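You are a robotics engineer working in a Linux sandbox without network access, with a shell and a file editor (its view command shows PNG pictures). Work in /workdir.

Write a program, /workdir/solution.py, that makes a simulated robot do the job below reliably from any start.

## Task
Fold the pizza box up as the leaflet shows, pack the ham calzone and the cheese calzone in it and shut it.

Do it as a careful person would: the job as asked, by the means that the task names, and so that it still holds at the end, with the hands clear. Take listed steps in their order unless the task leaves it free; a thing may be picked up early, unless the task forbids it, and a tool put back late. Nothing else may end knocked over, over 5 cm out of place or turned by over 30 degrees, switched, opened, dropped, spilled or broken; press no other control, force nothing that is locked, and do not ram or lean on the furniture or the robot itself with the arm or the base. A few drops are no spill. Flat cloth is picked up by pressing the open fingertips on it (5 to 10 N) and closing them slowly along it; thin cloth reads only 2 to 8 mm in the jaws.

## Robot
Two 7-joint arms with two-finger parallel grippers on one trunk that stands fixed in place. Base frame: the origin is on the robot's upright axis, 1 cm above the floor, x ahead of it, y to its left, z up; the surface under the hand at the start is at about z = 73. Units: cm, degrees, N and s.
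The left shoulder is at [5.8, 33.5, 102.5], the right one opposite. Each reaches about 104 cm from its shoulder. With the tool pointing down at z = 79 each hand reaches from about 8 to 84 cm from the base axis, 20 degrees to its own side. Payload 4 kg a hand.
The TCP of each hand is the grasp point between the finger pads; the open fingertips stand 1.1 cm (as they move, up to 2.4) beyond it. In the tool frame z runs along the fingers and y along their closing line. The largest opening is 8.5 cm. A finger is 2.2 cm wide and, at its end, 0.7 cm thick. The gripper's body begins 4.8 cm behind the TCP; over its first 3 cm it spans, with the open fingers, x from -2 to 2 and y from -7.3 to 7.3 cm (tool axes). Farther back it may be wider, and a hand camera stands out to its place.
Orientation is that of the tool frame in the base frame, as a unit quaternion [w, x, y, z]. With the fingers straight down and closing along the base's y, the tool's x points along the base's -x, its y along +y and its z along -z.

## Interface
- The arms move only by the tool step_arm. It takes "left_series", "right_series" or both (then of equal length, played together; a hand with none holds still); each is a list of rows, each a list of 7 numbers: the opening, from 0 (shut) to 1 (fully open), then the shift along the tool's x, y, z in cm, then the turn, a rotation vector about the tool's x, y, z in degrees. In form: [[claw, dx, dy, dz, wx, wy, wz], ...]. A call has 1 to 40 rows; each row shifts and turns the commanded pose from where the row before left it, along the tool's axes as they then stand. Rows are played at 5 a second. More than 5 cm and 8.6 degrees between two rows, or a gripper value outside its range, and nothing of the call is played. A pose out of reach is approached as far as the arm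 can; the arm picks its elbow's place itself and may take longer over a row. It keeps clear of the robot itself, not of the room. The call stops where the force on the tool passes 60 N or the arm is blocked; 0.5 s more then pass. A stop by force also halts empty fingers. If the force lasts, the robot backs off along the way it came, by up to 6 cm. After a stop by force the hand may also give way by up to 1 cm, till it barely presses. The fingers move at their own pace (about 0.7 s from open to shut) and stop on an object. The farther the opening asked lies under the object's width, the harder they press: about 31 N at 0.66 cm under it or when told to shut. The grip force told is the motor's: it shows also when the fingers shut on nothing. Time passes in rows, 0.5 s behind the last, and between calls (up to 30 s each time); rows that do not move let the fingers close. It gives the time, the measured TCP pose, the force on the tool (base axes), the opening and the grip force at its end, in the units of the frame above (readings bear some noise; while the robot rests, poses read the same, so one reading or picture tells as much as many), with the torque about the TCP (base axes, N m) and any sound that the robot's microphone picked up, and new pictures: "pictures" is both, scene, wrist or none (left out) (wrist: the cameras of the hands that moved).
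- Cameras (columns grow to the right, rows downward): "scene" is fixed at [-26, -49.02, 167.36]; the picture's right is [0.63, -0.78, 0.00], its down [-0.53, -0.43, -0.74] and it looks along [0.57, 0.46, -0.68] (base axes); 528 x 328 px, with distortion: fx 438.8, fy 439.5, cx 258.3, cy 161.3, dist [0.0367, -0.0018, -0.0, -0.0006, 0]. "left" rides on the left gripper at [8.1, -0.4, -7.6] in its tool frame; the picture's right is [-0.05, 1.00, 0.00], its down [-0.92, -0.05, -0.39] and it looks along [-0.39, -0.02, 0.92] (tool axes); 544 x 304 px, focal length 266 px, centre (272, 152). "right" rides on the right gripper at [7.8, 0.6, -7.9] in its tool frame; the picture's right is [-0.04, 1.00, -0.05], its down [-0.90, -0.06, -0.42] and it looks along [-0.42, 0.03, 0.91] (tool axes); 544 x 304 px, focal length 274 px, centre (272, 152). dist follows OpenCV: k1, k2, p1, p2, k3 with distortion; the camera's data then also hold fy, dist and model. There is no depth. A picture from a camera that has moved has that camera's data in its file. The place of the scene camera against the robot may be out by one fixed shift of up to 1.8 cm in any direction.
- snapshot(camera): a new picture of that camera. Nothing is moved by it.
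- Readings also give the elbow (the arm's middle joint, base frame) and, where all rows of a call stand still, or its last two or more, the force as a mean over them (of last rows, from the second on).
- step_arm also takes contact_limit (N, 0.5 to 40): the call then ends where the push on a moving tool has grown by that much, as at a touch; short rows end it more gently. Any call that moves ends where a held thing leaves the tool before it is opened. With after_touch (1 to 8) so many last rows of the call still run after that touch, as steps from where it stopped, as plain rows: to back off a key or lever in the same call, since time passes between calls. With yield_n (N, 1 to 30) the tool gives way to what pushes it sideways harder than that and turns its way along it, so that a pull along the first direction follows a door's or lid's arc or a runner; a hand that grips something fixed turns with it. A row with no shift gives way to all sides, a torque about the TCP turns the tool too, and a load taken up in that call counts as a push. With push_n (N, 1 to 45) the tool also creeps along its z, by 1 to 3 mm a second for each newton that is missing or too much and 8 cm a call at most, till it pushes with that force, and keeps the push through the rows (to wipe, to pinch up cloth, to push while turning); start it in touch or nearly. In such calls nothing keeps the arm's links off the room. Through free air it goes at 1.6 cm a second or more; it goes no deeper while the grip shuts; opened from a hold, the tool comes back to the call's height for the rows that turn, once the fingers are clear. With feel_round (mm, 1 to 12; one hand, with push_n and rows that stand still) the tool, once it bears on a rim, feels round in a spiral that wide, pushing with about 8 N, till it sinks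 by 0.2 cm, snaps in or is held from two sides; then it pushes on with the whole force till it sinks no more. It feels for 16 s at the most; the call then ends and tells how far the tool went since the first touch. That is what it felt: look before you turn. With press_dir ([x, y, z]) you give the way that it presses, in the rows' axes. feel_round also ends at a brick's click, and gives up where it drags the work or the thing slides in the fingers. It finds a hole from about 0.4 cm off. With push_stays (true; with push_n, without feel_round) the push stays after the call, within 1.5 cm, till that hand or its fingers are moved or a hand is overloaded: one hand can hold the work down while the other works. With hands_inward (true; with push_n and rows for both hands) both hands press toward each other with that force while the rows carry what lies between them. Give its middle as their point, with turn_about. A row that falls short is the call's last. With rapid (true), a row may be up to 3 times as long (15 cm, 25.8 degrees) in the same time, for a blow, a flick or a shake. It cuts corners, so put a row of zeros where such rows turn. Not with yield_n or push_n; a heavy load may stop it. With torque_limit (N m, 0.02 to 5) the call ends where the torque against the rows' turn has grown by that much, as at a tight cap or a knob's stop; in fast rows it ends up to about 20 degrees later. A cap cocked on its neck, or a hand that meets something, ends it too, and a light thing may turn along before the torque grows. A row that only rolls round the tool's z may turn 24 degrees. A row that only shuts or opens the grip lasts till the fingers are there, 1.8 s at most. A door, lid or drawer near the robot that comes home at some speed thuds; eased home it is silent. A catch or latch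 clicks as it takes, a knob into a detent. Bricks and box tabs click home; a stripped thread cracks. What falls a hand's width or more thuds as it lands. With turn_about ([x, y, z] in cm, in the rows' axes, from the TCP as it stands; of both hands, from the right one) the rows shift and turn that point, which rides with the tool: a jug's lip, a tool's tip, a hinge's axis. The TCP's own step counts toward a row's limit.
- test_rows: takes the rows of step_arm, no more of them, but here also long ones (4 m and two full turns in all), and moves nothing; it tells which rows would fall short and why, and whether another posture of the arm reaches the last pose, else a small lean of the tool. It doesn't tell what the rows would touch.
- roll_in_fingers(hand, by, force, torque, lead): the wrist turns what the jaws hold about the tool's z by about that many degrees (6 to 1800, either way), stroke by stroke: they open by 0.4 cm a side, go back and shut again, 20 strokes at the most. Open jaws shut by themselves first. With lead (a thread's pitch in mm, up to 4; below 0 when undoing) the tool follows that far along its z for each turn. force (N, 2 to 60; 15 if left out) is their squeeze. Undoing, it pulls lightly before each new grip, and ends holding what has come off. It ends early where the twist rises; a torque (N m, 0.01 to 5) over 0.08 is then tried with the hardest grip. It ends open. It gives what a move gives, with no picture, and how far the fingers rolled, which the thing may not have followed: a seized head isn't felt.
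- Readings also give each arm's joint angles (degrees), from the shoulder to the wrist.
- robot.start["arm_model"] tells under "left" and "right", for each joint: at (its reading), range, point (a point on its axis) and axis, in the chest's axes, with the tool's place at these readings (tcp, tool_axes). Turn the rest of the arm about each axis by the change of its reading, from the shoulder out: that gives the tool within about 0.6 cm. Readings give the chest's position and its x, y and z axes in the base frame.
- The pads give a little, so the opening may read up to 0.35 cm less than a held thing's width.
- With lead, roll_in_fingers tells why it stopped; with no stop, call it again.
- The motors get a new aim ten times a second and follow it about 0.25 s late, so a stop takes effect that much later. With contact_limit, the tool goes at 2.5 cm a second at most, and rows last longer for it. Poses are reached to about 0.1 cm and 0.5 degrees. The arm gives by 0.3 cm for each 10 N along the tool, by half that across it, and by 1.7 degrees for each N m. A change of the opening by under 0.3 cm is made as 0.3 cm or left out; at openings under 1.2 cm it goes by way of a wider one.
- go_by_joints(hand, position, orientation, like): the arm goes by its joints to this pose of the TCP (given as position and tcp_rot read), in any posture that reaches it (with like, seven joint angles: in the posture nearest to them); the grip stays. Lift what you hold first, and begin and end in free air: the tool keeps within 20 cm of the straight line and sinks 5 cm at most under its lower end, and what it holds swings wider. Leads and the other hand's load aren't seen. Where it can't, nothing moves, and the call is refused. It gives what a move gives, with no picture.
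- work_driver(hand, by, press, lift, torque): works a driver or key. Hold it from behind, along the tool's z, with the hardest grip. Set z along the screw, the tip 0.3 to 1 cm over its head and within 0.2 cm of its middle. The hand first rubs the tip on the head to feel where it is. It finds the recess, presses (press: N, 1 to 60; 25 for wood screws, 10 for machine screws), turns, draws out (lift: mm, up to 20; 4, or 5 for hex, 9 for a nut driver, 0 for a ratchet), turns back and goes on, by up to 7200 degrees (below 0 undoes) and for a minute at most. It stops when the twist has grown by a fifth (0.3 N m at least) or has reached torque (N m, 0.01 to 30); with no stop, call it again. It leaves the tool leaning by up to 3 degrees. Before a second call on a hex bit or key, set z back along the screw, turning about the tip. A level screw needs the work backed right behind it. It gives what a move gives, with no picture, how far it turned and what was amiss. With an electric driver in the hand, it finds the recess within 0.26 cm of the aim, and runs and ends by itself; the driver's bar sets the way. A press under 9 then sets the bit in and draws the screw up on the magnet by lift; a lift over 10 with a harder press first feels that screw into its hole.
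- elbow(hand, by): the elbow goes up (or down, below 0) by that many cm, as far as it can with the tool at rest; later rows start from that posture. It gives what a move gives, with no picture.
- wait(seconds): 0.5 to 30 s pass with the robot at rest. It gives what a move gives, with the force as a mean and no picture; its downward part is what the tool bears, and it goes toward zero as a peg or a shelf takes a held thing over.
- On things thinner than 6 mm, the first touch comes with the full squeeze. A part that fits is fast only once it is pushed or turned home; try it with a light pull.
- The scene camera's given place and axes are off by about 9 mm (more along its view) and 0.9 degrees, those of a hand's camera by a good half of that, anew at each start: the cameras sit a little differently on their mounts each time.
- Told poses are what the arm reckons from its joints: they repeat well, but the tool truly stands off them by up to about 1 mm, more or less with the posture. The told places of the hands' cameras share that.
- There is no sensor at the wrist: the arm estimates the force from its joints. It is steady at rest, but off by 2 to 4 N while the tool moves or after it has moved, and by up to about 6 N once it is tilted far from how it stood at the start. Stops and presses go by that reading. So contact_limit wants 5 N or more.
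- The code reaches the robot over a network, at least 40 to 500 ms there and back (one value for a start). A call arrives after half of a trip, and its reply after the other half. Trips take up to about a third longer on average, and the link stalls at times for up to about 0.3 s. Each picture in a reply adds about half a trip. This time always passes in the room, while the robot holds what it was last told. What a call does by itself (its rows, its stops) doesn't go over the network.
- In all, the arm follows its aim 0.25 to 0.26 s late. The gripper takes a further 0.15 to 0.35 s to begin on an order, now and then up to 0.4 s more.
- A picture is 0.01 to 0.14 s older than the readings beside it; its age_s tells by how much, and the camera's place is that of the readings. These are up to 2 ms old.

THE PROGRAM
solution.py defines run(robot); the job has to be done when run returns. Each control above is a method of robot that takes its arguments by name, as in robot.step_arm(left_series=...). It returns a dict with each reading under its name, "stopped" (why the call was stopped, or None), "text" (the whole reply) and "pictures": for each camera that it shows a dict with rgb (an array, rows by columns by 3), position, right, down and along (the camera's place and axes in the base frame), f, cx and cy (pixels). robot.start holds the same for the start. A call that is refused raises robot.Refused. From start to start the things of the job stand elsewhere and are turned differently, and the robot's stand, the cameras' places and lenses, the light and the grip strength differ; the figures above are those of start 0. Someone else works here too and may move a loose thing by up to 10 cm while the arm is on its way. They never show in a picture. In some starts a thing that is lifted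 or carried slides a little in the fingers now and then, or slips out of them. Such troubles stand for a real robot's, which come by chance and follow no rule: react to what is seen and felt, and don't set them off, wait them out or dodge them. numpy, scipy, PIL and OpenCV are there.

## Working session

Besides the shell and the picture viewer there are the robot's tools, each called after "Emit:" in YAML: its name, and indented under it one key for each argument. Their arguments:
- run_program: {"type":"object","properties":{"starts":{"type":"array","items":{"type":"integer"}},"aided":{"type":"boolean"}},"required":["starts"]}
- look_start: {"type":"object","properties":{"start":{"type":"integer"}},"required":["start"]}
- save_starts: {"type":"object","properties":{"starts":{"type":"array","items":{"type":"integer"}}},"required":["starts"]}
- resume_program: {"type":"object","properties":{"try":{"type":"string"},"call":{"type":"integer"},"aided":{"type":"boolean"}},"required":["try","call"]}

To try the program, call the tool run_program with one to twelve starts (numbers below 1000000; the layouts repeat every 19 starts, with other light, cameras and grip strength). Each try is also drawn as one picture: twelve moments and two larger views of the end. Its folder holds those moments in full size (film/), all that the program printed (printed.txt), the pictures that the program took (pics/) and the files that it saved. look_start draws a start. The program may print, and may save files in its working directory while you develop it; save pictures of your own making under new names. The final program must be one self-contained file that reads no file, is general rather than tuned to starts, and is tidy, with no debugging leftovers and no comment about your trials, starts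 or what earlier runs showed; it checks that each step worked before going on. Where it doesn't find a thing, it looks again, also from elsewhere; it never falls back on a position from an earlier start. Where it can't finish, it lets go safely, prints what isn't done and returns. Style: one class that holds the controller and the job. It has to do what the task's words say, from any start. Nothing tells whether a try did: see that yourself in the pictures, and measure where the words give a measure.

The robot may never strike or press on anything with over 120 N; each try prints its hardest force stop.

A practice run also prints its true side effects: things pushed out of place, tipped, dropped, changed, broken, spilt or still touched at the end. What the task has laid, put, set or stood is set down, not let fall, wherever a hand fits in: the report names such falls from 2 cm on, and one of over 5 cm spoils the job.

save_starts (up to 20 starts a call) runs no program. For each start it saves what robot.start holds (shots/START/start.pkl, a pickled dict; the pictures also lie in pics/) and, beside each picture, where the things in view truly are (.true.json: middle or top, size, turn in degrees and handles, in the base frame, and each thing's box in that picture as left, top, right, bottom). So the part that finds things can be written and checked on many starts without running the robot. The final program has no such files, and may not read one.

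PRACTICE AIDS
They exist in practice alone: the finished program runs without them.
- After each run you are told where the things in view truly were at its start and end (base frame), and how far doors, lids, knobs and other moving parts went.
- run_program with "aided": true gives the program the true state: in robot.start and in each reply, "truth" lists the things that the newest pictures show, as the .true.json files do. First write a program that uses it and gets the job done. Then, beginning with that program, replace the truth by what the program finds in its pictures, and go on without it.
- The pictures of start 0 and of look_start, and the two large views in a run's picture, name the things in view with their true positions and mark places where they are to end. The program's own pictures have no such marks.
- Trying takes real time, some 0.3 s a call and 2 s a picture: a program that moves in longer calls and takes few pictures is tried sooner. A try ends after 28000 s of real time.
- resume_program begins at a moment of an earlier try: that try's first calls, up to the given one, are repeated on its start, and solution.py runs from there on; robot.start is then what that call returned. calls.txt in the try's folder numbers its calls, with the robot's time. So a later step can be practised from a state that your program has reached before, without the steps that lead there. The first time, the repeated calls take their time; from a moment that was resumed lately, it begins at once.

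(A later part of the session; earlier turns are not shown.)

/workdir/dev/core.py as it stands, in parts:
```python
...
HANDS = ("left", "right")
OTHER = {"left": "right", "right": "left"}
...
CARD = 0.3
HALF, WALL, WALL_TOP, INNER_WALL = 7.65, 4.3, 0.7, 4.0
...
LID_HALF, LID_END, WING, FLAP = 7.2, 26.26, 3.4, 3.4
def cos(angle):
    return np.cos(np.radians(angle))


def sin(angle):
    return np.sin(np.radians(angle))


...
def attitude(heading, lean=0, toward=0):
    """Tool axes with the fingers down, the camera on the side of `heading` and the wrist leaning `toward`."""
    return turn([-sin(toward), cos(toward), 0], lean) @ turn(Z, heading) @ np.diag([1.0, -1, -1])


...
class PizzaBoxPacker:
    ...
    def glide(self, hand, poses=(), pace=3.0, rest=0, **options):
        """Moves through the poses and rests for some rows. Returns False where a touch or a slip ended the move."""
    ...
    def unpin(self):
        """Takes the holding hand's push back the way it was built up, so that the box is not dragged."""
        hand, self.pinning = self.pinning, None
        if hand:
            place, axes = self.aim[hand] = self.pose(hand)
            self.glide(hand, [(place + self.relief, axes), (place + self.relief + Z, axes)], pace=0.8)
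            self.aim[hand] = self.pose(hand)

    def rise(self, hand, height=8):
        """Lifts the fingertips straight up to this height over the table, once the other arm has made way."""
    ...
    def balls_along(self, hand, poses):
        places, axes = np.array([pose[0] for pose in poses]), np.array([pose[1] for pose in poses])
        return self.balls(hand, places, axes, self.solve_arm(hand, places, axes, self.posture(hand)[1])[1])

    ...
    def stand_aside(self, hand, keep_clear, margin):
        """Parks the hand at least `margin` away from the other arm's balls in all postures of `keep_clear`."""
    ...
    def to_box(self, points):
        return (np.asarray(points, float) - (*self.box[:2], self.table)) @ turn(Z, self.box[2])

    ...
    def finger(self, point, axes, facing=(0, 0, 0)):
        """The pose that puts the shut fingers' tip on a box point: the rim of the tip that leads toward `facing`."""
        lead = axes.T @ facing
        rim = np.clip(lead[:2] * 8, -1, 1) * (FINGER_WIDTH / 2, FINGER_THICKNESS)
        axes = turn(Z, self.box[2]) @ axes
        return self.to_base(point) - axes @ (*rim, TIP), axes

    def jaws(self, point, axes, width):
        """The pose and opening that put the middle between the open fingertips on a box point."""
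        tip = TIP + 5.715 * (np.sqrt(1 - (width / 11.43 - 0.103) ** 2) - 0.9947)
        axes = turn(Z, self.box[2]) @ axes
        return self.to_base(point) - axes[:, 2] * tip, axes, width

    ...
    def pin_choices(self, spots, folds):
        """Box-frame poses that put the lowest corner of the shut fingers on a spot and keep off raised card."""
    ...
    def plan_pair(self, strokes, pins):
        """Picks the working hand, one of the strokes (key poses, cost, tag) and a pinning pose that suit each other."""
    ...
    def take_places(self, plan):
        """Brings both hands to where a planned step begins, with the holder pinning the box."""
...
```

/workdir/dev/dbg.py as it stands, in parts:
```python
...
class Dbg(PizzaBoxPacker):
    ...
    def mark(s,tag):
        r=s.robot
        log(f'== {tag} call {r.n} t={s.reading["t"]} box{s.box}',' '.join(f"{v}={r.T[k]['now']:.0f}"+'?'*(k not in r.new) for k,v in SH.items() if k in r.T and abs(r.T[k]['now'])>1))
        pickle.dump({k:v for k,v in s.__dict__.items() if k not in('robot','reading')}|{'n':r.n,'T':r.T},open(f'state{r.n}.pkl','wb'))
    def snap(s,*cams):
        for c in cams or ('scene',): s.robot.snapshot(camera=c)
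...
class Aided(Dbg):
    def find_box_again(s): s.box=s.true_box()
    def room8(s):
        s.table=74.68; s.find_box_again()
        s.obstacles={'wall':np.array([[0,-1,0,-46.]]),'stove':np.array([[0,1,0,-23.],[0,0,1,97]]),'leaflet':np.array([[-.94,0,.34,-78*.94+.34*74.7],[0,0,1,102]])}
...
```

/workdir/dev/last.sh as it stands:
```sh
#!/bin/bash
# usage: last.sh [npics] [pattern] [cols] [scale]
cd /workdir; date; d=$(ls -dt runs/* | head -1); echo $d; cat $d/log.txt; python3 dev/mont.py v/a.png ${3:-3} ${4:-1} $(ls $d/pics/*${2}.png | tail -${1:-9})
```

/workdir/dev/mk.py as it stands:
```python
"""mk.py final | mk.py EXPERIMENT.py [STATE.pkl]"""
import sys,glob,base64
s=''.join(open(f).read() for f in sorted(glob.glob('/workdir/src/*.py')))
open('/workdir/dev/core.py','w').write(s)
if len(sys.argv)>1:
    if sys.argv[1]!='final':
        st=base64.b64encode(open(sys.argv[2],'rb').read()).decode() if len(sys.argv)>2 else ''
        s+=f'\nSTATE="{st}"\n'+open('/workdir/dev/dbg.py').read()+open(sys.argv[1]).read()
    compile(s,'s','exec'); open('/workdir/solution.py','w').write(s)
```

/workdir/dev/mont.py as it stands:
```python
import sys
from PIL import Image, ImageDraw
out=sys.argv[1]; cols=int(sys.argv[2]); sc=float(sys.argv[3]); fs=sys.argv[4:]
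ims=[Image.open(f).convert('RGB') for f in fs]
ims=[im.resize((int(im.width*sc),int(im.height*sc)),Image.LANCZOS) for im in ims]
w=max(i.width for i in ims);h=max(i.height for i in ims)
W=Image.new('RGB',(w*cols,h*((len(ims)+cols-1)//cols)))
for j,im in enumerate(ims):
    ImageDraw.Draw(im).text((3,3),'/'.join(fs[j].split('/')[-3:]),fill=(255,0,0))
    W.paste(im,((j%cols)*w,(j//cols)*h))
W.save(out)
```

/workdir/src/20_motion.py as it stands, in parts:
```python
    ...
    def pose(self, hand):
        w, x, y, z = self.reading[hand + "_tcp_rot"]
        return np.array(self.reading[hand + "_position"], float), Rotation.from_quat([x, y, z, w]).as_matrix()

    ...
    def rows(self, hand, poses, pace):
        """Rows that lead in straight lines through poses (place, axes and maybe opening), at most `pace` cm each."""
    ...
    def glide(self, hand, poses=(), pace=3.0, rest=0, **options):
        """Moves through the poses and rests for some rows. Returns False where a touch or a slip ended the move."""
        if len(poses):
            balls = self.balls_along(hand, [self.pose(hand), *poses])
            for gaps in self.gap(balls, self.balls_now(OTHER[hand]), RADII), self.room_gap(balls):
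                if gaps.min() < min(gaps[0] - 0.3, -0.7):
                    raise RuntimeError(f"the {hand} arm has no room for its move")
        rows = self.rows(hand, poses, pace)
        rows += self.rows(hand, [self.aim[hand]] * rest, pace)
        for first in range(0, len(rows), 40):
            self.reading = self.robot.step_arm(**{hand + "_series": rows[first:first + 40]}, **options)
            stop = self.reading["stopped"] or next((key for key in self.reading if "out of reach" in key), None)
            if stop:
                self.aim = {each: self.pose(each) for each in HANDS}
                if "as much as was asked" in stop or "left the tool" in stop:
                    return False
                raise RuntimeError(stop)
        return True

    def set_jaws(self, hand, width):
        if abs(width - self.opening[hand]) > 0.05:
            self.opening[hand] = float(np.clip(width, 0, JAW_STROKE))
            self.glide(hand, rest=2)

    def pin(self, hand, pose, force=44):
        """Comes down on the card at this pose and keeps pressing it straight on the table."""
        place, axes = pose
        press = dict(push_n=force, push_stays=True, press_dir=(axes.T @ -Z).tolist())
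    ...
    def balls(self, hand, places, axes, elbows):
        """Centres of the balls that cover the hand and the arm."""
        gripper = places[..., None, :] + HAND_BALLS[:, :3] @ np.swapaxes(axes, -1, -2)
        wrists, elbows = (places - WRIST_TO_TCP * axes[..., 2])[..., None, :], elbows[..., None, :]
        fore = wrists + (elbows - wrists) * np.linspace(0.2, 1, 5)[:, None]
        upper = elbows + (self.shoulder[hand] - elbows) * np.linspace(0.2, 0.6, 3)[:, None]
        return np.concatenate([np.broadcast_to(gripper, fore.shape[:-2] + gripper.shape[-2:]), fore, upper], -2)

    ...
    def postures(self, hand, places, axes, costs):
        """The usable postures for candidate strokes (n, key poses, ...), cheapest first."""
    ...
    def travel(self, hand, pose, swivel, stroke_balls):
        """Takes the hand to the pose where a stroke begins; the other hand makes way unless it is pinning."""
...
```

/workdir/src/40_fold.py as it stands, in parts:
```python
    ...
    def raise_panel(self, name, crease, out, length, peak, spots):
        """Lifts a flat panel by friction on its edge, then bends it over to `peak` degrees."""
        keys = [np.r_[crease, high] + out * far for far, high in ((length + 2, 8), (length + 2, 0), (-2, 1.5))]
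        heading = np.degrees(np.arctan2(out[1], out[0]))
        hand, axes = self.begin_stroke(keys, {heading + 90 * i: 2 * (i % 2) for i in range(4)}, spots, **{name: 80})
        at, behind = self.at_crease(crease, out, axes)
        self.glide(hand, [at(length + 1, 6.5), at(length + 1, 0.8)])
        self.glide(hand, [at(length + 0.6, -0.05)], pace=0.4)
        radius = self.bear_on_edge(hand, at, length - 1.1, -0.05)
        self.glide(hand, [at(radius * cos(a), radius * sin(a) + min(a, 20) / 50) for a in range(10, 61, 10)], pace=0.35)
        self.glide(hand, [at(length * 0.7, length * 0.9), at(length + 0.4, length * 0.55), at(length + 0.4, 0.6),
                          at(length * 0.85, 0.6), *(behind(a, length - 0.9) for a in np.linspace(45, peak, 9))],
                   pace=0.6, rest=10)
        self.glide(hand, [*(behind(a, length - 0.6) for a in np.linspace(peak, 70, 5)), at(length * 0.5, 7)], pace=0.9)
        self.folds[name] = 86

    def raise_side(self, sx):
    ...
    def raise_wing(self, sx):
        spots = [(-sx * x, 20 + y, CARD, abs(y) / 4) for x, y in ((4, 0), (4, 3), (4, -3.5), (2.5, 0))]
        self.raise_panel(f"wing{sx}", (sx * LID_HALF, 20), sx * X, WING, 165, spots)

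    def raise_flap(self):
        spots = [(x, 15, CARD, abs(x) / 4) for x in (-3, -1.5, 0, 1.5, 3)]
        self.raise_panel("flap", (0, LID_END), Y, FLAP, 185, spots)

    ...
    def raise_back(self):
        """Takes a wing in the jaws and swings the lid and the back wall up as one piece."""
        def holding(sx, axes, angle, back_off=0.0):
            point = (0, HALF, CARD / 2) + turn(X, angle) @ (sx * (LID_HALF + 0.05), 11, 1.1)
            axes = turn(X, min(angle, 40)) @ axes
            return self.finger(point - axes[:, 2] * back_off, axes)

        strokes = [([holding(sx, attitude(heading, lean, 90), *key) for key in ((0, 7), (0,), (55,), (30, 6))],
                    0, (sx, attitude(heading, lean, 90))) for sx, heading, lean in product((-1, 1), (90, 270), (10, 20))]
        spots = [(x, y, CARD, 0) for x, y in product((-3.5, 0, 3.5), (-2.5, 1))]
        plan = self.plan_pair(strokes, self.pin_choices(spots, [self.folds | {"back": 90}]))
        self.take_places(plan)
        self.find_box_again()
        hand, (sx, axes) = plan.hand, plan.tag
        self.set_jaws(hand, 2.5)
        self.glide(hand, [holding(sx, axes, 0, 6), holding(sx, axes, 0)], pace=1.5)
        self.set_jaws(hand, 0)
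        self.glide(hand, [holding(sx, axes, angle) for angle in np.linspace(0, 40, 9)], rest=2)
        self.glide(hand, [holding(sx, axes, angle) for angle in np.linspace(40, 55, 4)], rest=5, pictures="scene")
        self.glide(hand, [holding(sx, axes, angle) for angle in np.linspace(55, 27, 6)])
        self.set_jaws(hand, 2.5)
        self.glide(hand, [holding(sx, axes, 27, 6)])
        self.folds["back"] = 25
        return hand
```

Emit:
resume_program:
  try: "040_start8"
  call: 233
  aided: true

```text
start 8: the program ran to its end; ended at 520 s after 21 calls; force stops 0; side effects: none; picture: runs/041_start8/film.png
truly, at the start (base frame, cm): pizza box middle [40.5, 12.3, 74.8], turned -89.0 degrees; ham calzone middle [53.9, -9.2, 77.0], turned 110.0 degrees; pizza box inside top [40.7, 12.3, 75.0], turned -89.0 degrees; cheese calzone middle [43.9, -10.2, 77.0], turned -165.0 degrees; baking board middle [49.1, -10.7, 75.2], turned -89.0 degrees; pizza box left back ear middle [50.2, 22.2, 74.8], turned to 0.0 degrees (shut 90.0, open 0.0); pizza box back wall middle [50.4, 12.4, 74.8], turned to -0.0 degrees (shut 90.0, open 0.0); pizza box left lid wing middle [59.8, 21.4, 74.8], turned to 0.0 degrees (shut 90.0, open 0.0); pizza box left side middle [40.4, 22.1, 74.8], turned to 0.0 degrees (shut 90.0, open 0.0); pizza box lid middle [59.7, 12.6, 74.8], turned to -0.0 degrees (shut 90.0, open 0.0); pizza box right back ear middle [50.4, 2.7, 74.8], turned to 0.0 degrees (shut 90.0, open 0.0); pizza box right lid wing middle [60.1, 3.7, 74.8], turned to 0.0 degrees (shut 90.0, open 0.0); pizza box lid flap middle [68.5, 12.7, 74.8], turned to 0.0 degrees (shut 90.0, open 0.0); pizza box right side middle [40.7, 2.5, 74.8],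 turned to 0.0 degrees (shut 90.0, open 0.0); pizza box left front ear middle [30.4, 22.0, 74.8], turned to -0.0 degrees (shut 90.0, open 0.0); pizza box front wall middle [30.7, 12.2, 74.8], turned to -0.0 degrees (shut 90.0, open 0.0)
truly, at the end (base frame, cm): pizza box middle [37.0, 10.3, 74.8], turned -88.0 degrees; ham calzone middle [37.2, 13.2, 76.2], turned -178.0 degrees; pizza box inside top [37.2, 10.3, 75.0], turned -88.0 degrees; cheese calzone middle [37.2, 7.4, 76.2], turned -178.0 degrees; pizza box lid flap middle [56.7, 10.8, 88.7], turned to 97.9 degrees (shut 90.0, open 0.0); pizza box wall top middle [29.7, 10.1, 79.1], turned to 91.8 degrees (shut 90.0, open 0.0); pizza box right side middle [37.2, 2.6, 77.0], turned to 89.2 degrees (shut 90.0, open 0.0); pizza box right back ear middle [44.7, 5.3, 77.0], turned to 84.7 degrees (shut 90.0, open 0.0); pizza box inner wall middle [30.1, 10.1, 77.0], turned to 87.3 degrees (shut 90.0, open 0.0); pizza box right front ear middle [29.8, 5.1, 77.0], turned to 89.5 degrees (shut 90.0, open 0.0); pizza box front wall middle [29.4, 10.1, 77.0], turned to 89.3 degrees (shut 90.0, open 0.0); pizza box back wall middle [46.4, 10.6, 76.2], turned to 39.4 degrees (shut 90.0, open 0.0); pizza box left side middle [36.8, 18.0, 77.0], turned to 89.2 degrees (shut 90.0, open 0.0); pizza box right lid wing middle [52.3, 3.4, 84.0], turned to 87.3 degrees (shut 90.0, open 0.0); pizza box left back ear middle [44.4, 15.8, 77.0], turned to 84.7 degrees (shut 90.0, open 0.0); pizza box lid middle [53.1, 10.7, 82.7], turned to 5.9 degrees (shut 90.0, open 0.0)
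truly, parts that move: pizza box left back ear turns from 90 (shut) to 0 (open) degrees: 0 at the start, 0 to 84.7 on the way, 84.7 at the end; pizza box back wall turns from 90 (shut) to 0 (open) degrees: -0 at the start, -0 to 40.9 on the way, 39.4 at the end; pizza box left lid wing turns from 90 (shut) to 0 (open) degrees: 0 at the start, 0 to 88.3 on the way, 88.2 at the end; pizza box left side turns from 90 (shut) to 0 (open) degrees: 0 at the start, 0 to 89.2 on the way, 89.2 at the end; pizza box lid turns from 90 (shut) to 0 (open) degrees: -0 at the start, -0 to 6.4 on the way, 5.9 at the end; pizza box right back ear turns from 90 (shut) to 0 (open) degrees: 0 at the start, 0 to 84.9 on the way, 84.7 at the end; pizza box right lid wing turns from 90 (shut) to 0 (open) degrees: 0 at the start, 0 to 87.3 on the way, 87.3 at the end; pizza box lid flap turns from 90 (shut) to 0 (open) degrees: 0 at the start, 0 to 97.9 on the way, 97.9 at the end
```

```bash
cd /workdir && cat $(ls -dt runs/* | head -1)/log.txt
```

```text
234 step t=484.2 r[19.9 16.3  1.4] F[ 1  0 -1] w5.24 g0  # LS=89 RS=89 RBE=85 FW=89 WT=92 IW=87 BW=39 LID=6 LW=88 RW=87 FL=98 piz[ 37.   10.3  74.8 -88.    0. ] ham[ 53.9  -9.2  77.  110.    0. ] che[  43.9  -10.2   77.  -165.     0. ] 
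0.0
235 step t=485.4 r[19.9 16.3  1.4] F[ 1  0 -1] w5.24 g0  #  
0.2
236 step t=486.8 r[19.9 16.4  1.3] F[ 1  0 -1] w4.6 g1  #  
1.0
237 step t=487.9 r[19.9 16.4  1.3] F[ 1  0 -1] w4.6 g1  #  
0.9
238 step t=489.8 r[19.9 16.4  1.2] F[1 0 1] w4.28 g4  #  
3.5
239 step t=491.0 r[19.9 16.4  1.2] F[1 1 1] w4.28 g4  #  
3.5
240 step t=492.9 r[19.9 16.4  9.2] F[-1  1 -2] w4.28 g4  # ham[ 54.   -9.2  84.9 110.    0. ] 
3.8
241 step t=495.5 r[-2.9  0.2  9.4] F[ 0  1 -2] w4.28 g3  # ham[  37.2   13.2   85.2 -178.     1. ] 
242 step t=497.9 r[-2.9  0.1  0.5] F[ 0  1 -2] w4.28 g4  # ham[  37.2   13.2   76.2 -178.     0. ] 
3.6
243 step t=499.3 r[-2.9  0.1  0.6] F[ 0  1 -2] w5.16 g0  #  
244 step t=500.8 r[-2.9  0.1 12.3] F[-1  0 -2] w5.16 g0  #  
== ham calzone call 244 t=500.8 box[ 37.   10.3 -88.5] LS=89 RS=89 LFE=90? RFE=90? LBE=85? RBE=85 FW=89 WT=92 IW=87 BW=39 LID=6 LW=88 RW=87 FL=98
== down call 247 t=507.4 box[ 37.   10.3 -88.5] LS=89 RS=89 LFE=90? RFE=90? LBE=85? RBE=85 FW=89 WT=92 IW=87 BW=39 LID=6 LW=88 RW=87 FL=98
248 step t=509.5 r[20.6  6.4  1.2] F[-1 -1  0] w4.24 g4  #  
4.0
249 step t=510.7 r[20.6  6.4  1.2] F[-1 -1  0] w4.24 g4  #  
4.0
250 step t=512.5 r[20.7  6.4  9.2] F[ 0  1 -2] w4.24 g4  # che[  43.8  -10.2   84.9 -164.     0. ] 
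3.6
251 step t=514.5 r[2.8 0.2 9.5] F[ 0  0 -2] w4.24 g5  # che[  37.2    7.5   85.2 -178.     0. ] 
252 step t=516.9 r[2.9 0.2 0.5] F[-1  1 -1] w4.24 g4  # che[  37.2    7.4   76.2 -178.     1. ] 
3.7
253 step t=518.3 r[2.9 0.2 0.6] F[-1  1 -1] w5.08 g0  #  
254 step t=520.5 r[ 3.   0.2 12.3] F[-1  0 -1] w5.08 g0  #  
== cheese calzone call 254 t=520.5 box[ 37.   10.3 -88.5] LS=89 RS=89 LFE=90? RFE=90? LBE=85? RBE=85 FW=89 WT=92 IW=87 BW=39 LID=6 LW=88 RW=87 FL=98
```

```bash
cd /workdir
cat > /tmp/e.py <<'E'
def main(robot):
    s=Aided(robot); s.room8(); s.folds['back']=45
    def E(a,hd,under,out=0):
        return s.finger((0,HALF+18.75*cos(a)+.15*sin(a)+out,18.6*sin(a)-under),attitude(hd),-Y)
    def P(a,hd,rho=12.3,bw=90):
        b=min(a,bw); n=np.array([0,sin(a),-cos(a)])
        p=np.array([0,HALF+WALL*cos(b)+rho*cos(a),.15+WALL*sin(b)+rho*sin(a)])+.15*n
        return s.finger(p,attitude(hd),-Y if a<91 else Y)
    strokes=[([E(42,hd,-4,1.5),E(42,hd,4,1.5),E(90,hd,2),P(120,hd),P(140,hd)],0,hd) for hd in (90,270)]
    pl,ax,c=s.pin_choices([(x,-7.3,4.6,abs(x)/8) for x in (-5,0,5)],[s.folds|{'back':90,'lid':50}])
    plan=s.plan_pair(strokes,(pl,ax,c)); s.take_places(plan); s.snap(); s.find_box_again(); s.h,s.hd=h,hd=plan.hand,plan.tag; s.mark('ready'); s.robot.loud=True
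    s.glide(h,[E(42,hd,4,1.5)]); s.glide(h,[E(a,hd,np.interp(a,(42,70),(4,2))) for a in range(45,91,5)],pace=1,pictures='scene')
    s.glide(h,[P(a,hd) for a in range(100,141,10)],pace=.7,pictures='both')
    s.unpin(); s.stand_aside(OTHER[h],s.balls_along(h,[P(a,hd) for a in (150,180)]),3); s.find_box_again(); s.mark('half')
    for a in (150,160,165,170,175,180,183): s.glide(h,[P(a,hd,bw=84 if a<172 else 90)],pace=.5,pictures='both' if a in(165,180) else 'none')
    s.mark('shut'); s.glide(h,[P(170,hd)],pace=.3); s.rise(h,16); s.snap('scene',h); s.robot.wait(seconds=10); s.mark('end')
E
python3 dev/mk.py /tmp/e.py runs/041_start8/state254.pkl
```

```text
(no output)
```

Emit:
resume_program:
  try: "041_start8"
  call: 254
  aided: true

```text
start 8: the program ran to its end; ended at 575 s after 25 calls; force stops 0; side effects: none; picture: runs/042_start8/film.png
truly, at the start (base frame, cm): pizza box middle [40.5, 12.3, 74.8], turned -89.0 degrees; ham calzone middle [53.9, -9.2, 77.0], turned 110.0 degrees; pizza box inside top [40.7, 12.3, 75.0], turned -89.0 degrees; cheese calzone middle [43.9, -10.2, 77.0], turned -165.0 degrees; baking board middle [49.1, -10.7, 75.2], turned -89.0 degrees; pizza box left back ear middle [50.2, 22.2, 74.8], turned to 0.0 degrees (shut 90.0, open 0.0); pizza box back wall middle [50.4, 12.4, 74.8], turned to -0.0 degrees (shut 90.0, open 0.0); pizza box left lid wing middle [59.8, 21.4, 74.8], turned to 0.0 degrees (shut 90.0, open 0.0); pizza box left side middle [40.4, 22.1, 74.8], turned to 0.0 degrees (shut 90.0, open 0.0); pizza box lid middle [59.7, 12.6, 74.8], turned to -0.0 degrees (shut 90.0, open 0.0); pizza box right back ear middle [50.4, 2.7, 74.8], turned to 0.0 degrees (shut 90.0, open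 0.0); pizza box right lid wing middle [60.1, 3.7, 74.8], turned to 0.0 degrees (shut 90.0, open 0.0); pizza box lid flap middle [68.5, 12.7, 74.8], turned to 0.0 degrees (shut 90.0, open 0.0); pizza box right side middle [40.7, 2.5, 74.8], turned to 0.0 degrees (shut 90.0, open 0.0); pizza box left front ear middle [30.4, 22.0, 74.8], turned to -0.0 degrees (shut 90.0, open 0.0); pizza box front wall middle [30.7, 12.2, 74.8], turned to -0.0 degrees (shut 90.0, open 0.0)
truly, at the end (base frame, cm): pizza box middle [37.0, 10.3, 74.8], turned -88.0 degrees; ham calzone middle [36.9, 13.2, 76.2], turned -178.0 degrees; pizza box inside top [37.2, 10.3, 75.0], turned -88.0 degrees; cheese calzone middle [37.0, 7.4, 76.2], turned -178.0 degrees; pizza box lid flap middle [43.4, 10.5, 91.7], turned to 97.6 degrees (shut 90.0, open 0.0); pizza box wall top middle [29.6, 10.1, 79.1], turned to 92.7 degrees (shut 90.0, open 0.0); pizza box inner wall middle [30.0, 10.1, 77.0], turned to 86.3 degrees (shut 90.0, open 0.0); pizza box front wall middle [29.3, 10.1, 77.0], turned to 89.3 degrees (shut 90.0, open 0.0); pizza box lid middle [46.2, 10.6, 85.2], turned to 49.8 degrees (shut 90.0, open 0.0); pizza box left lid wing middle [44.4, 17.8, 85.2], turned to 88.2 degrees (shut 90.0, open 0.0); pizza box right lid wing middle [44.8, 3.2, 85.2], turned to 87.3 degrees (shut 90.0, open 0.0); pizza box right side middle [37.2, 2.6, 77.0], turned to 89.7 degrees (shut 90.0, open 0.0); pizza box left side middle [36.8, 18.0, 77.0], turned to 89.7 degrees (shut 90.0, open 0.0); pizza box left back ear middle [44.3, 15.7, 77.0], turned to 86.4 degrees (shut 90.0, open 0.0); pizza box right back ear middle [44.6, 5.3, 77.0], turned to 86.4 degrees (shut 90.0, open 0.0); pizza box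 back wall middle [46.0, 10.6, 76.5], turned to 49.7 degrees (shut 90.0, open 0.0)
truly, parts that move: pizza box left back ear turns from 90 (shut) to 0 (open) degrees: 0 at the start, 0 to 86.4 on the way, 86.4 at the end; pizza box back wall turns from 90 (shut) to 0 (open) degrees: -0 at the start, -0 to 90.6 on the way, 49.7 at the end; pizza box left lid wing turns from 90 (shut) to 0 (open) degrees: 0 at the start, 0 to 88.2 on the way, 88.2 at the end; pizza box left side turns from 90 (shut) to 0 (open) degrees: 0 at the start, 0 to 89.8 on the way, 89.7 at the end; pizza box lid turns from 90 (shut) to 0 (open) degrees: -0 at the start, -0 to 92.1 on the way, 49.8 at the end; pizza box right back ear turns from 90 (shut) to 0 (open) degrees: 0 at the start, 0 to 90 on the way, 86.4 at the end; pizza box right lid wing turns from 90 (shut) to 0 (open) degrees: 0 at the start, 0 to 87.5 on the way, 87.3 at the end; pizza box lid flap turns from 90 (shut) to 0 (open) degrees: 0 at the start, 0 to 97.9 on the way, 97.6 at the end
```

```bash
cd /workdir && dev/last.sh 12
```

```text
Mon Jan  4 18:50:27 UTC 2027
runs/042_start8
== ready call 261 t=532.1 box[ 37.   10.3 -88.5] LS=90 RS=90 LFE=90? RFE=90? LBE=85 RBE=85 FW=90 WT=94 IW=86? BW=36 LID=5 LW=88 RW=87 FL=98
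262 step t=533.5 l[-0.1 24.3  8.4] F[ 0 -1  1]  # BW=36 che[  37.     7.4   76.2 -178.     0. ] 
263 step t=538.2 l[-0.   8.9 16.6] F[ 0  1 -1]  # RBE=89 BW=81 LID=12 
264 step t=543.5 l[-0.  -2.8 12.5] F[1 0 2]  # BW=91 LID=55 
265 step t=545.3 r[-0.1 -6.6  6.2] F[-1  0 -1]  # WT=93 
266 go_b t=547.3 r[ 13.9 -14.5  11.3] F[-1  1 -2] gaps 2.4/2.4/11.7 12.4/12.4/23.8 #  
267 go_b t=551.0 r[19.1 -7.5 11.6] F[-1  0 -2] gaps 11.7/5.6/7.1 23.7/8.3/9.3 #  
== half call 267 t=551.0 box[ 37.   10.3 -88.5] LS=90 RS=90 LFE=90? RFE=90? LBE=85? RBE=90 FW=89 WT=93 IW=86? BW=91 LID=55 LW=88 RW=87 FL=98
268 step t=552.4 l[-0.1 -3.5 10.7] F[0 2 0]  # LID=63 
269 step t=554.7 l[-0.1 -4.4  8.8] F[-1  0  1]  # LID=72 
270 step t=555.9 l[ 0.  -4.8  7.8] F[0 1 2]  # LID=76 
271 step t=557.1 l[ 0.  -5.1  6.7] F[-1  2  2]  # LID=81 
272 step t=558.3 l[-0.1 -5.7  5.7] F[0 2 1]  # LID=85 
273 step t=559.5 l[-0.1 -5.7  4.6] F[0 0 1]  # LID=89 
274 step t=560.6 l[-0.  -5.7  4. ] F[0 1 1]  # LID=92 
== shut call 274 t=560.6 box[ 37.   10.3 -88.5] LS=90 RS=90 LFE=90? RFE=90? LBE=85? RBE=90 FW=89 WT=93 IW=86 BW=90 LID=92 LW=88 RW=88 FL=98
275 step t=563.2 l[-0.  -5.6  6.8] F[-1  1 -1]  # BW=87 LID=84 
276 step t=564.6 l[-0.1 -5.5 16.1] F[-1  0  1]  # RBE=86 BW=50 LID=50 
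277 snap t=None  # LBE=86 
278 snap t=None  #  
279 wait t=575.4  #  
== end call 279 t=564.6 box[ 37.   10.3 -88.5] LS=90 RS=90 LFE=90? RFE=90? LBE=86 RBE=86 FW=89 WT=93 IW=86 BW=50 LID=50 LW=88 RW=87 FL=98
```

```bash
cd /workdir; ls runs/042_start8/pics
python3 dev/mont.py v/a.png 3 1 $(ls runs/042_start8/pics/*.png | tail -12)
```

```text
312_scene.json
312_scene.png
314_scene.json
314_scene.png
315_left.json
315_left.png
315_scene.json
315_scene.png
321_left.json
321_left.png
321_scene.json
321_scene.png
324_left.json
324_left.png
324_scene.json
324_scene.png
328_scene.json
328_scene.png
329_left.json
329_left.png
```

View /workdir/v/a.png

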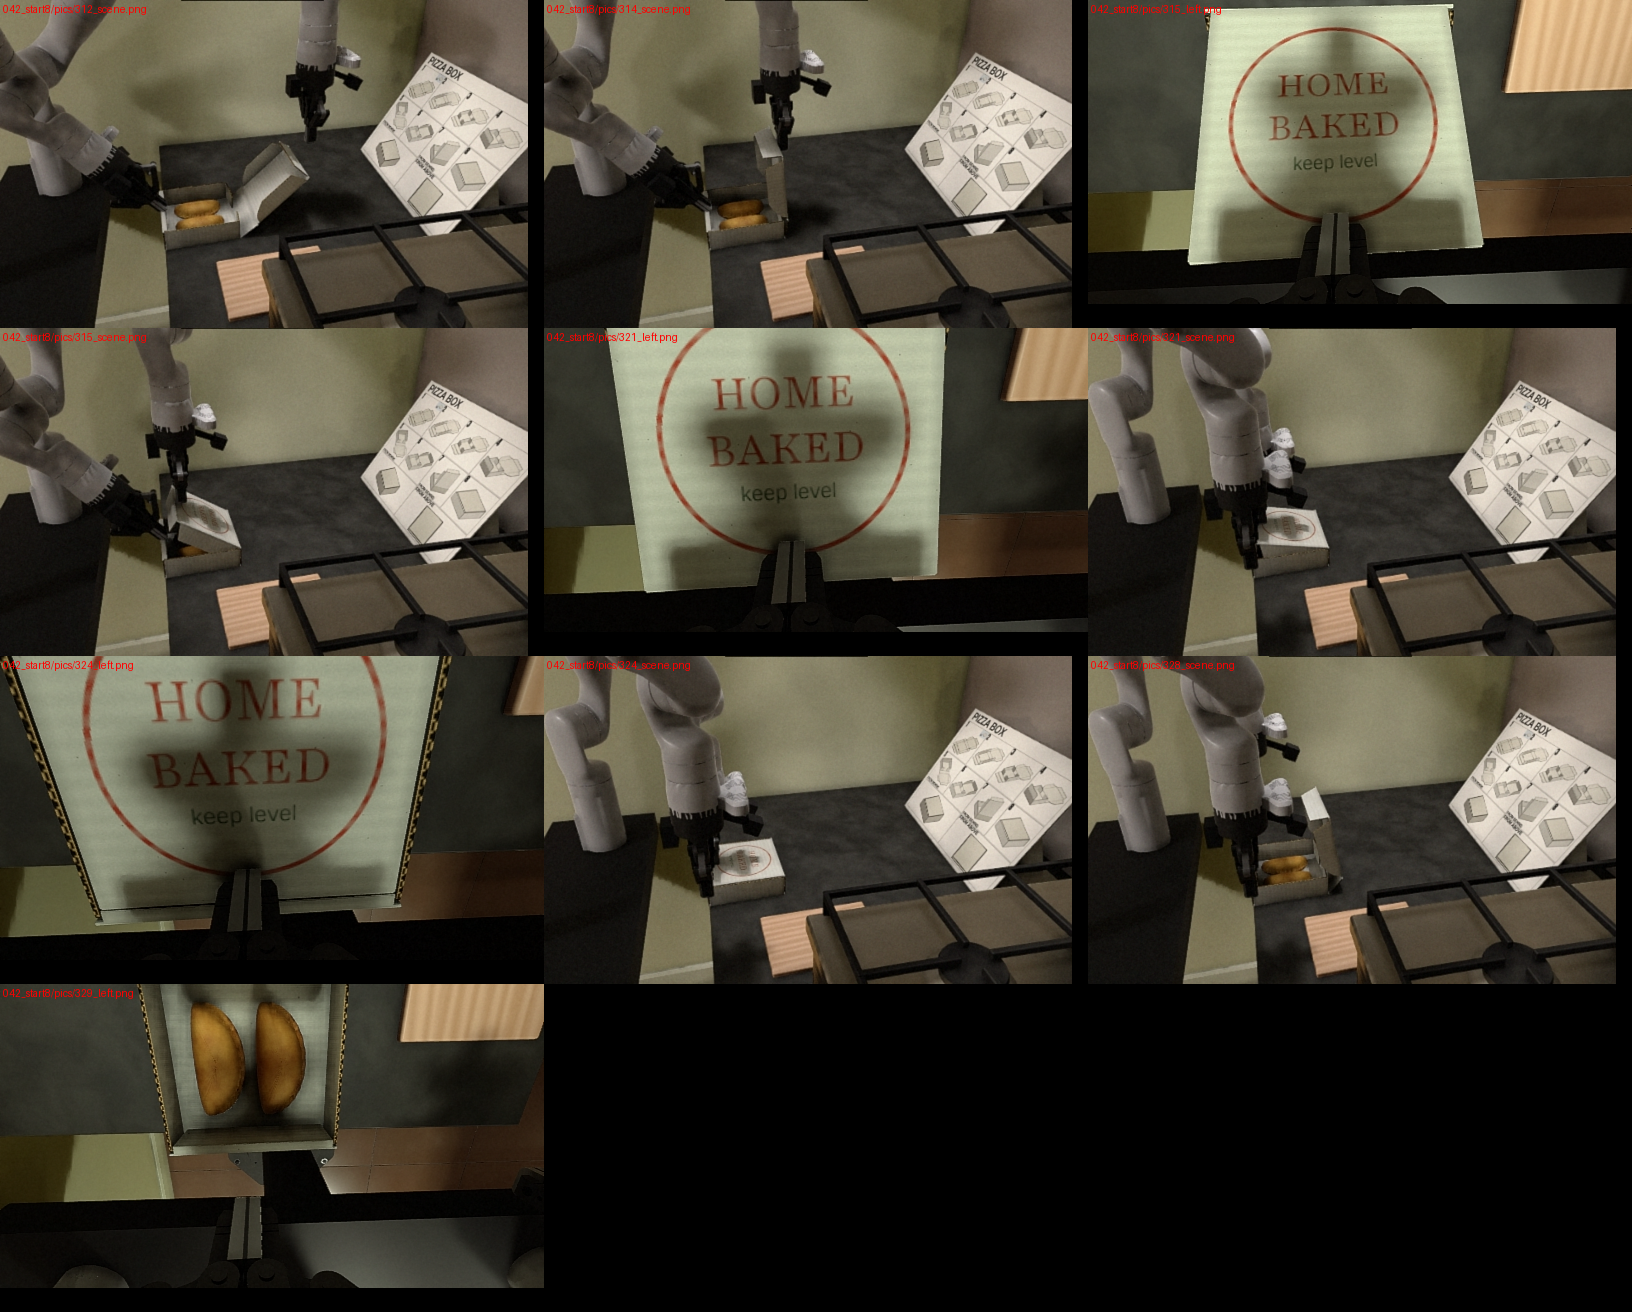

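View /workdir/v/leaflet.png

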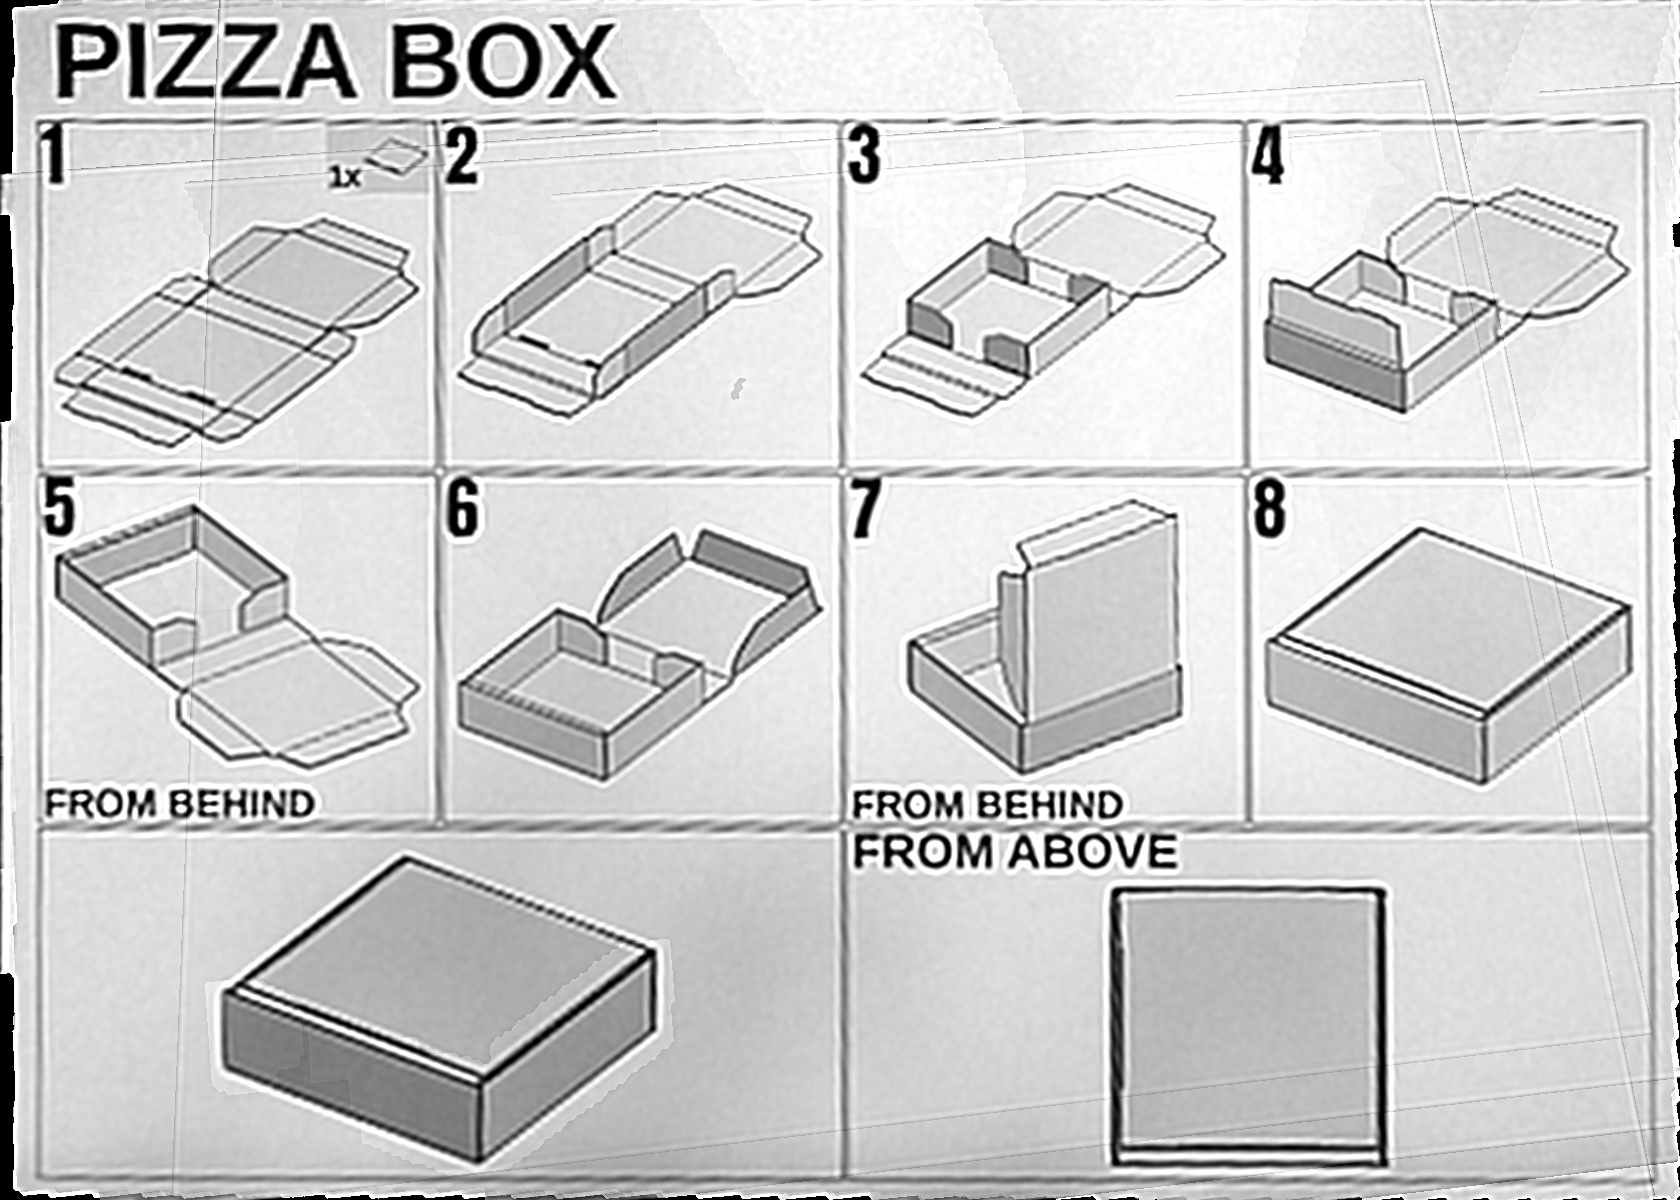

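```bash
cd /workdir && cat > /tmp/e.py <<'E'
def main(robot):
    s=Aided(robot); s.room8(); h=s.h; s.robot.loud=True
    p,R=s.aim[h]
    for d in (.4,.9,1.4): s.glide(h,[(p-Z*d,R)],pace=.2,rest=2)
    s.glide(h,[(p-Z*.5,R)],pace=.2,rest=2)
    for i in range(3): s.reading=s.robot.wait(seconds=30)
    s.glide(h,[(p+Z*2,R)],pace=.2); s.rise(h,18); s.robot.wait(seconds=20); s.mark('end')
E
python3 dev/mk.py /tmp/e.py runs/042_start8/state274.pkl
```

```text
(no output)
```

Emit:
resume_program:
  try: "042_start8"
  call: 274
  aided: true

```text
start 8: the program ran to its end; ended at 684 s after 10 calls; force stops 0; side effects: none; picture: runs/043_start8/film.png
truly, at the start (base frame, cm): pizza box middle [40.5, 12.3, 74.8], turned -89.0 degrees; ham calzone middle [53.9, -9.2, 77.0], turned 110.0 degrees; pizza box inside top [40.7, 12.3, 75.0], turned -89.0 degrees; cheese calzone middle [43.9, -10.2, 77.0], turned -165.0 degrees; baking board middle [49.1, -10.7, 75.2], turned -89.0 degrees; pizza box left back ear middle [50.2, 22.2, 74.8], turned to 0.0 degrees (shut 90.0, open 0.0); pizza box back wall middle [50.4, 12.4, 74.8], turned to -0.0 degrees (shut 90.0, open 0.0); pizza box left lid wing middle [59.8, 21.4, 74.8], turned to 0.0 degrees (shut 90.0, open 0.0); pizza box left side middle [40.4, 22.1, 74.8], turned to 0.0 degrees (shut 90.0, open 0.0); pizza box lid middle [59.7, 12.6, 74.8], turned to -0.0 degrees (shut 90.0, open 0.0); pizza box right back ear middle [50.4, 2.7, 74.8], turned to 0.0 degrees (shut 90.0, open 0.0); pizza box right lid wing middle [60.1, 3.7, 74.8], turned to 0.0 degrees (shut 90.0, open 0.0); pizza box lid flap middle [68.5, 12.7, 74.8], turned to 0.0 degrees (shut 90.0, open 0.0); pizza box right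 side middle [40.7, 2.5, 74.8], turned to 0.0 degrees (shut 90.0, open 0.0); pizza box left front ear middle [30.4, 22.0, 74.8], turned to -0.0 degrees (shut 90.0, open 0.0); pizza box front wall middle [30.7, 12.2, 74.8], turned to -0.0 degrees (shut 90.0, open 0.0)
truly, at the end (base frame, cm): pizza box middle [37.0, 10.3, 74.8], turned -88.0 degrees; ham calzone middle [36.9, 13.2, 76.2], turned -178.0 degrees; pizza box inside top [37.2, 10.3, 75.0], turned -88.0 degrees; cheese calzone middle [37.0, 7.3, 76.2], turned -178.0 degrees; pizza box lid flap middle [41.8, 10.4, 91.2], turned to 97.7 degrees (shut 90.0, open 0.0); pizza box wall top middle [29.7, 10.1, 79.1], turned to 92.6 degrees (shut 90.0, open 0.0); pizza box lid middle [45.4, 10.5, 85.0], turned to 55.5 degrees (shut 90.0, open 0.0); pizza box left lid wing middle [43.5, 17.7, 84.8], turned to 88.2 degrees (shut 90.0, open 0.0); pizza box right lid wing middle [43.9, 3.2, 84.8], turned to 87.3 degrees (shut 90.0, open 0.0); pizza box right side middle [37.2, 2.6, 77.0], turned to 89.7 degrees (shut 90.0, open 0.0); pizza box inner wall middle [30.0, 10.1, 77.0], turned to 86.4 degrees (shut 90.0, open 0.0); pizza box front wall middle [29.3, 10.1, 77.0], turned to 89.3 degrees (shut 90.0, open 0.0); pizza box left side middle [36.8, 17.9, 77.0], turned to 89.7 degrees (shut 90.0, open 0.0); pizza box right back ear middle [44.6, 5.2, 77.0], turned to 86.5 degrees (shut 90.0, open 0.0); baking board middle [49.1, -10.7, 75.2], turned -89.0 degrees; pizza box back wall middle [46.0, 10.5, 76.5], turned to 50.8 degrees (shut 90.0, open 0.0)
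truly, parts that move: pizza box left back ear turns from 90 (shut) to 0 (open) degrees: 0 at the start, 0 to 90 on the way, 86.5 at the end; pizza box back wall turns from 90 (shut) to 0 (open) degrees: -0 at the start, -0 to 90.6 on the way, 50.8 at the end; pizza box left lid wing turns from 90 (shut) to 0 (open) degrees: 0 at the start, 0 to 88.2 on the way, 88.2 at the end; pizza box left side turns from 90 (shut) to 0 (open) degrees: 0 at the start, 0 to 89.8 on the way, 89.7 at the end; pizza box lid turns from 90 (shut) to 0 (open) degrees: -0 at the start, -0 to 93 on the way, 55.5 at the end; pizza box right back ear turns from 90 (shut) to 0 (open) degrees: 0 at the start, 0 to 90 on the way, 86.5 at the end; pizza box right lid wing turns from 90 (shut) to 0 (open) degrees: 0 at the start, 0 to 87.5 on the way, 87.3 at the end; pizza box lid flap turns from 90 (shut) to 0 (open) degrees: 0 at the start, 0 to 104.4 on the way, 97.7 at the end
```

```bash
cd /workdir; cat $(ls -dt runs/* | head -1)/log.txt
```

```text
275 step t=562.2 l[-0.  -5.7  3.9] F[-1 -1 10]  # LS=90 RS=90 LBE=90 RBE=90 FW=89 WT=93 IW=86 BW=90 LID=93 LW=88 RW=88 FL=97 piz[ 37.   10.3  74.8 -88.    0. ] ham[  36.9   13.2   76.2 -178.     0. ] che[  37.     7.4   76.2 -178.     0. ] 
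276 step t=563.8 l[-0.  -5.6  3.9] F[-3 -1 20]  #  
277 step t=565.4 l[ 0.  -5.7  3.9] F[-5 -3 32]  #  
278 step t=567.4 l[ 0.  -5.7  3.9] F[-1  0 13]  #  
279 wait t=597.9  # FL=104 
280 wait t=628.5  #  
281 wait t=659.1  #  
282 step t=662.2 l[-0.  -5.8  5.9] F[ 1  0 -1]  # BW=87 LID=88 FL=98 
283 step t=663.8 l[-0.1 -5.8 18. ] F[ 0  0 -1]  # LBE=86 RBE=86 LID=56 
284 wait t=684.4  #  
== end call 284 t=663.8 box[ 37.   10.3 -88.5] LS=90 RS=90 LFE=90? RFE=90? LBE=86 RBE=86 FW=89 WT=93 IW=86 BW=87? LID=56 LW=88 RW=87 FL=98
```

```bash
cd /workdir
python3 - <<'E'
s=open('src/20_motion.py').read()
a=s.index('        rows = self.rows(hand, poses, pace)\n'); b=s.index('    def set_jaws')
s=s[:a]+'''        rows = self.rows(hand, poses, pace)
        return self.play({hand: rows + self.rows(hand, [self.aim[hand]] * rest, pace)}, **options)

    def glide_both(self, ways, rest=0, **options):
        """Moves both hands in step through their poses, one row for each pose."""
        return self.play({hand: self.rows(hand, way + way[-1:] * rest, 5) for hand, way in ways.items()}, **options)

    def play(self, rows, **options):
        for first in range(0, max(map(len, rows.values())), 40):
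            series = {hand + "_series": rows[hand][first:first + 40] for hand in rows}
            self.reading = self.robot.step_arm(**series, **options)
            stop = self.reading["stopped"] or next((key for key in self.reading if "out of reach" in key), None)
            if stop:
                self.aim = {each: self.pose(each) for each in HANDS}
                if "as much as was asked" in stop or "left the tool" in stop:
                    return False
                raise RuntimeError(stop)
        return True

'''+s[b:]
open('src/20_motion.py','w').write(s)
s=open('src/40_fold.py').read()
s=s.replace("sx * X, WING, 165, spots)","sx * X, WING, 96, spots)").replace("        self.folds[name] = 86\n","        self.folds[name] = 0.58 * peak - 9\n")
s=s.replace('''        self.set_jaws(hand, 2.5)
        self.glide(hand, [holding(sx, axes, 0, 6), holding(sx, axes, 0)], pace=1.5)
        self.set_jaws(hand, 0)
''','''        self.set_jaws(hand, 5)
        astride = self.jaws((sx * 8.3, HALF + 11, 0.75), axes, 5)
        self.glide(hand, [(astride[0] + Z * 6, astride[1]), astride], pace=1.5)
        self.glide(hand, [self.jaws((sx * 6.2, HALF + 11, 1.5), axes, 3)], pace=0.3)
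        self.glide(hand, [(*holding(sx, axes, 0), 1.3)], pace=0.4)
        self.set_jaws(hand, 0)
''').replace('''        self.set_jaws(hand, 2.5)
        self.glide(hand, [holding(sx, axes, 27, 6)])''','''        self.set_jaws(hand, 5.5)
        self.glide(hand, [holding(sx, axes, 27, 6)])''').replace("11, 1.1)","11, 1.4)").replace(', pictures="scene"','')
open('src/40_fold.py','w').write(s)
E
cat > dev/pack_aided.py <<'E'
def pack(s):
    h='right'; s.unpin(); s.rise('right',16); s.rise('left',20); s.find_box_again()
    for name,sx in (('ham calzone',-1),('cheese calzone',1)):
        t=s.robot.T[name]; c=s.to_box([*t['centre'][:2],t['foot_top_z'][0]+.25]); yaw=t['yaw']-s.box[2]
        O=[(yaw+a,b) for a in (0,180) for b in (90,270)]
        K=[[s.jaws(c+Z*10,attitude(a),7)[:2],s.jaws(c,attitude(a),5)[:2]] for a,b in O]
        w=s.postures(h,np.array([[p[0] for p in k] for k in K]),np.array([[p[1] for p in k] for k in K]),[abs((a-b+180)%360-180)/90 for a,b in O])
        a,b=O[w.index[0]]
        s.travel(h,K[w.index[0]][0],w.swivels[0],w.balls[0]); s.set_jaws(h,7)
        s.glide(h,[s.jaws(c,attitude(a),5)[:2]],pace=1.5); s.set_jaws(h,4.2)
        s.glide(h,[s.jaws(c+Z*8,attitude(a),5)[:2]],pace=1.5)
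        g=np.array([sx*2.9,.2,.6])
        s.glide(h,[s.jaws(g+Z*9,attitude(b),5)[:2]]); s.glide(h,[s.jaws(g,attitude(b),5)[:2]],pace=1)
        s.set_jaws(h,5.1); s.rise(h,12)
    s.mark('packed')
E
cat dev/pack_aided.py - > /tmp/e.py <<'E'
def main(robot):
    s=Aided(robot); s.room8()
    s.raise_wing(-1); s.mark('w'); s.raise_wing(1); s.mark('w'); s.raise_flap(); s.snap(); s.mark('flap')
    h=s.raise_back(); s.snap('scene'); s.mark('back')
    def E(a,hd,under,out=0):
        return s.finger((0,HALF+18.75*cos(a)+.15*sin(a)+out,18.6*sin(a)-under),attitude(hd),-Y)
    strokes=[([E(20,hd,-8,1.5),E(20,hd,4,1.5),E(60,hd,3),E(100,hd,2)],0,hd) for hd in (90,270)]
    spots = [(x, y, CARD, 0) for x, y in product((-3.5, 0, 3.5), (-2.5, 1))]
    plan=s.plan_pair(strokes,s.pin_choices(spots, [s.folds | {"back": 90}])); s.rise(h,14); s.take_places(plan); s.find_box_again(); h,hd=plan.hand,plan.tag
    s.glide(h,[E(20,hd,4.5,1.5)]); s.glide(h,[E(a,hd,np.interp(a,(20,60,90),(4.5,2,2))) for a in range(20,106,5)],pace=1,rest=5)
    s.glide(h,[E(a,hd,2) for a in range(100,30,-5)],pace=1.5); s.folds['back']=45
    pack(s); s.snap()
E
python3 dev/mk.py /tmp/e.py runs/037_start8/state136.pkl
```

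```text
(no output)
```

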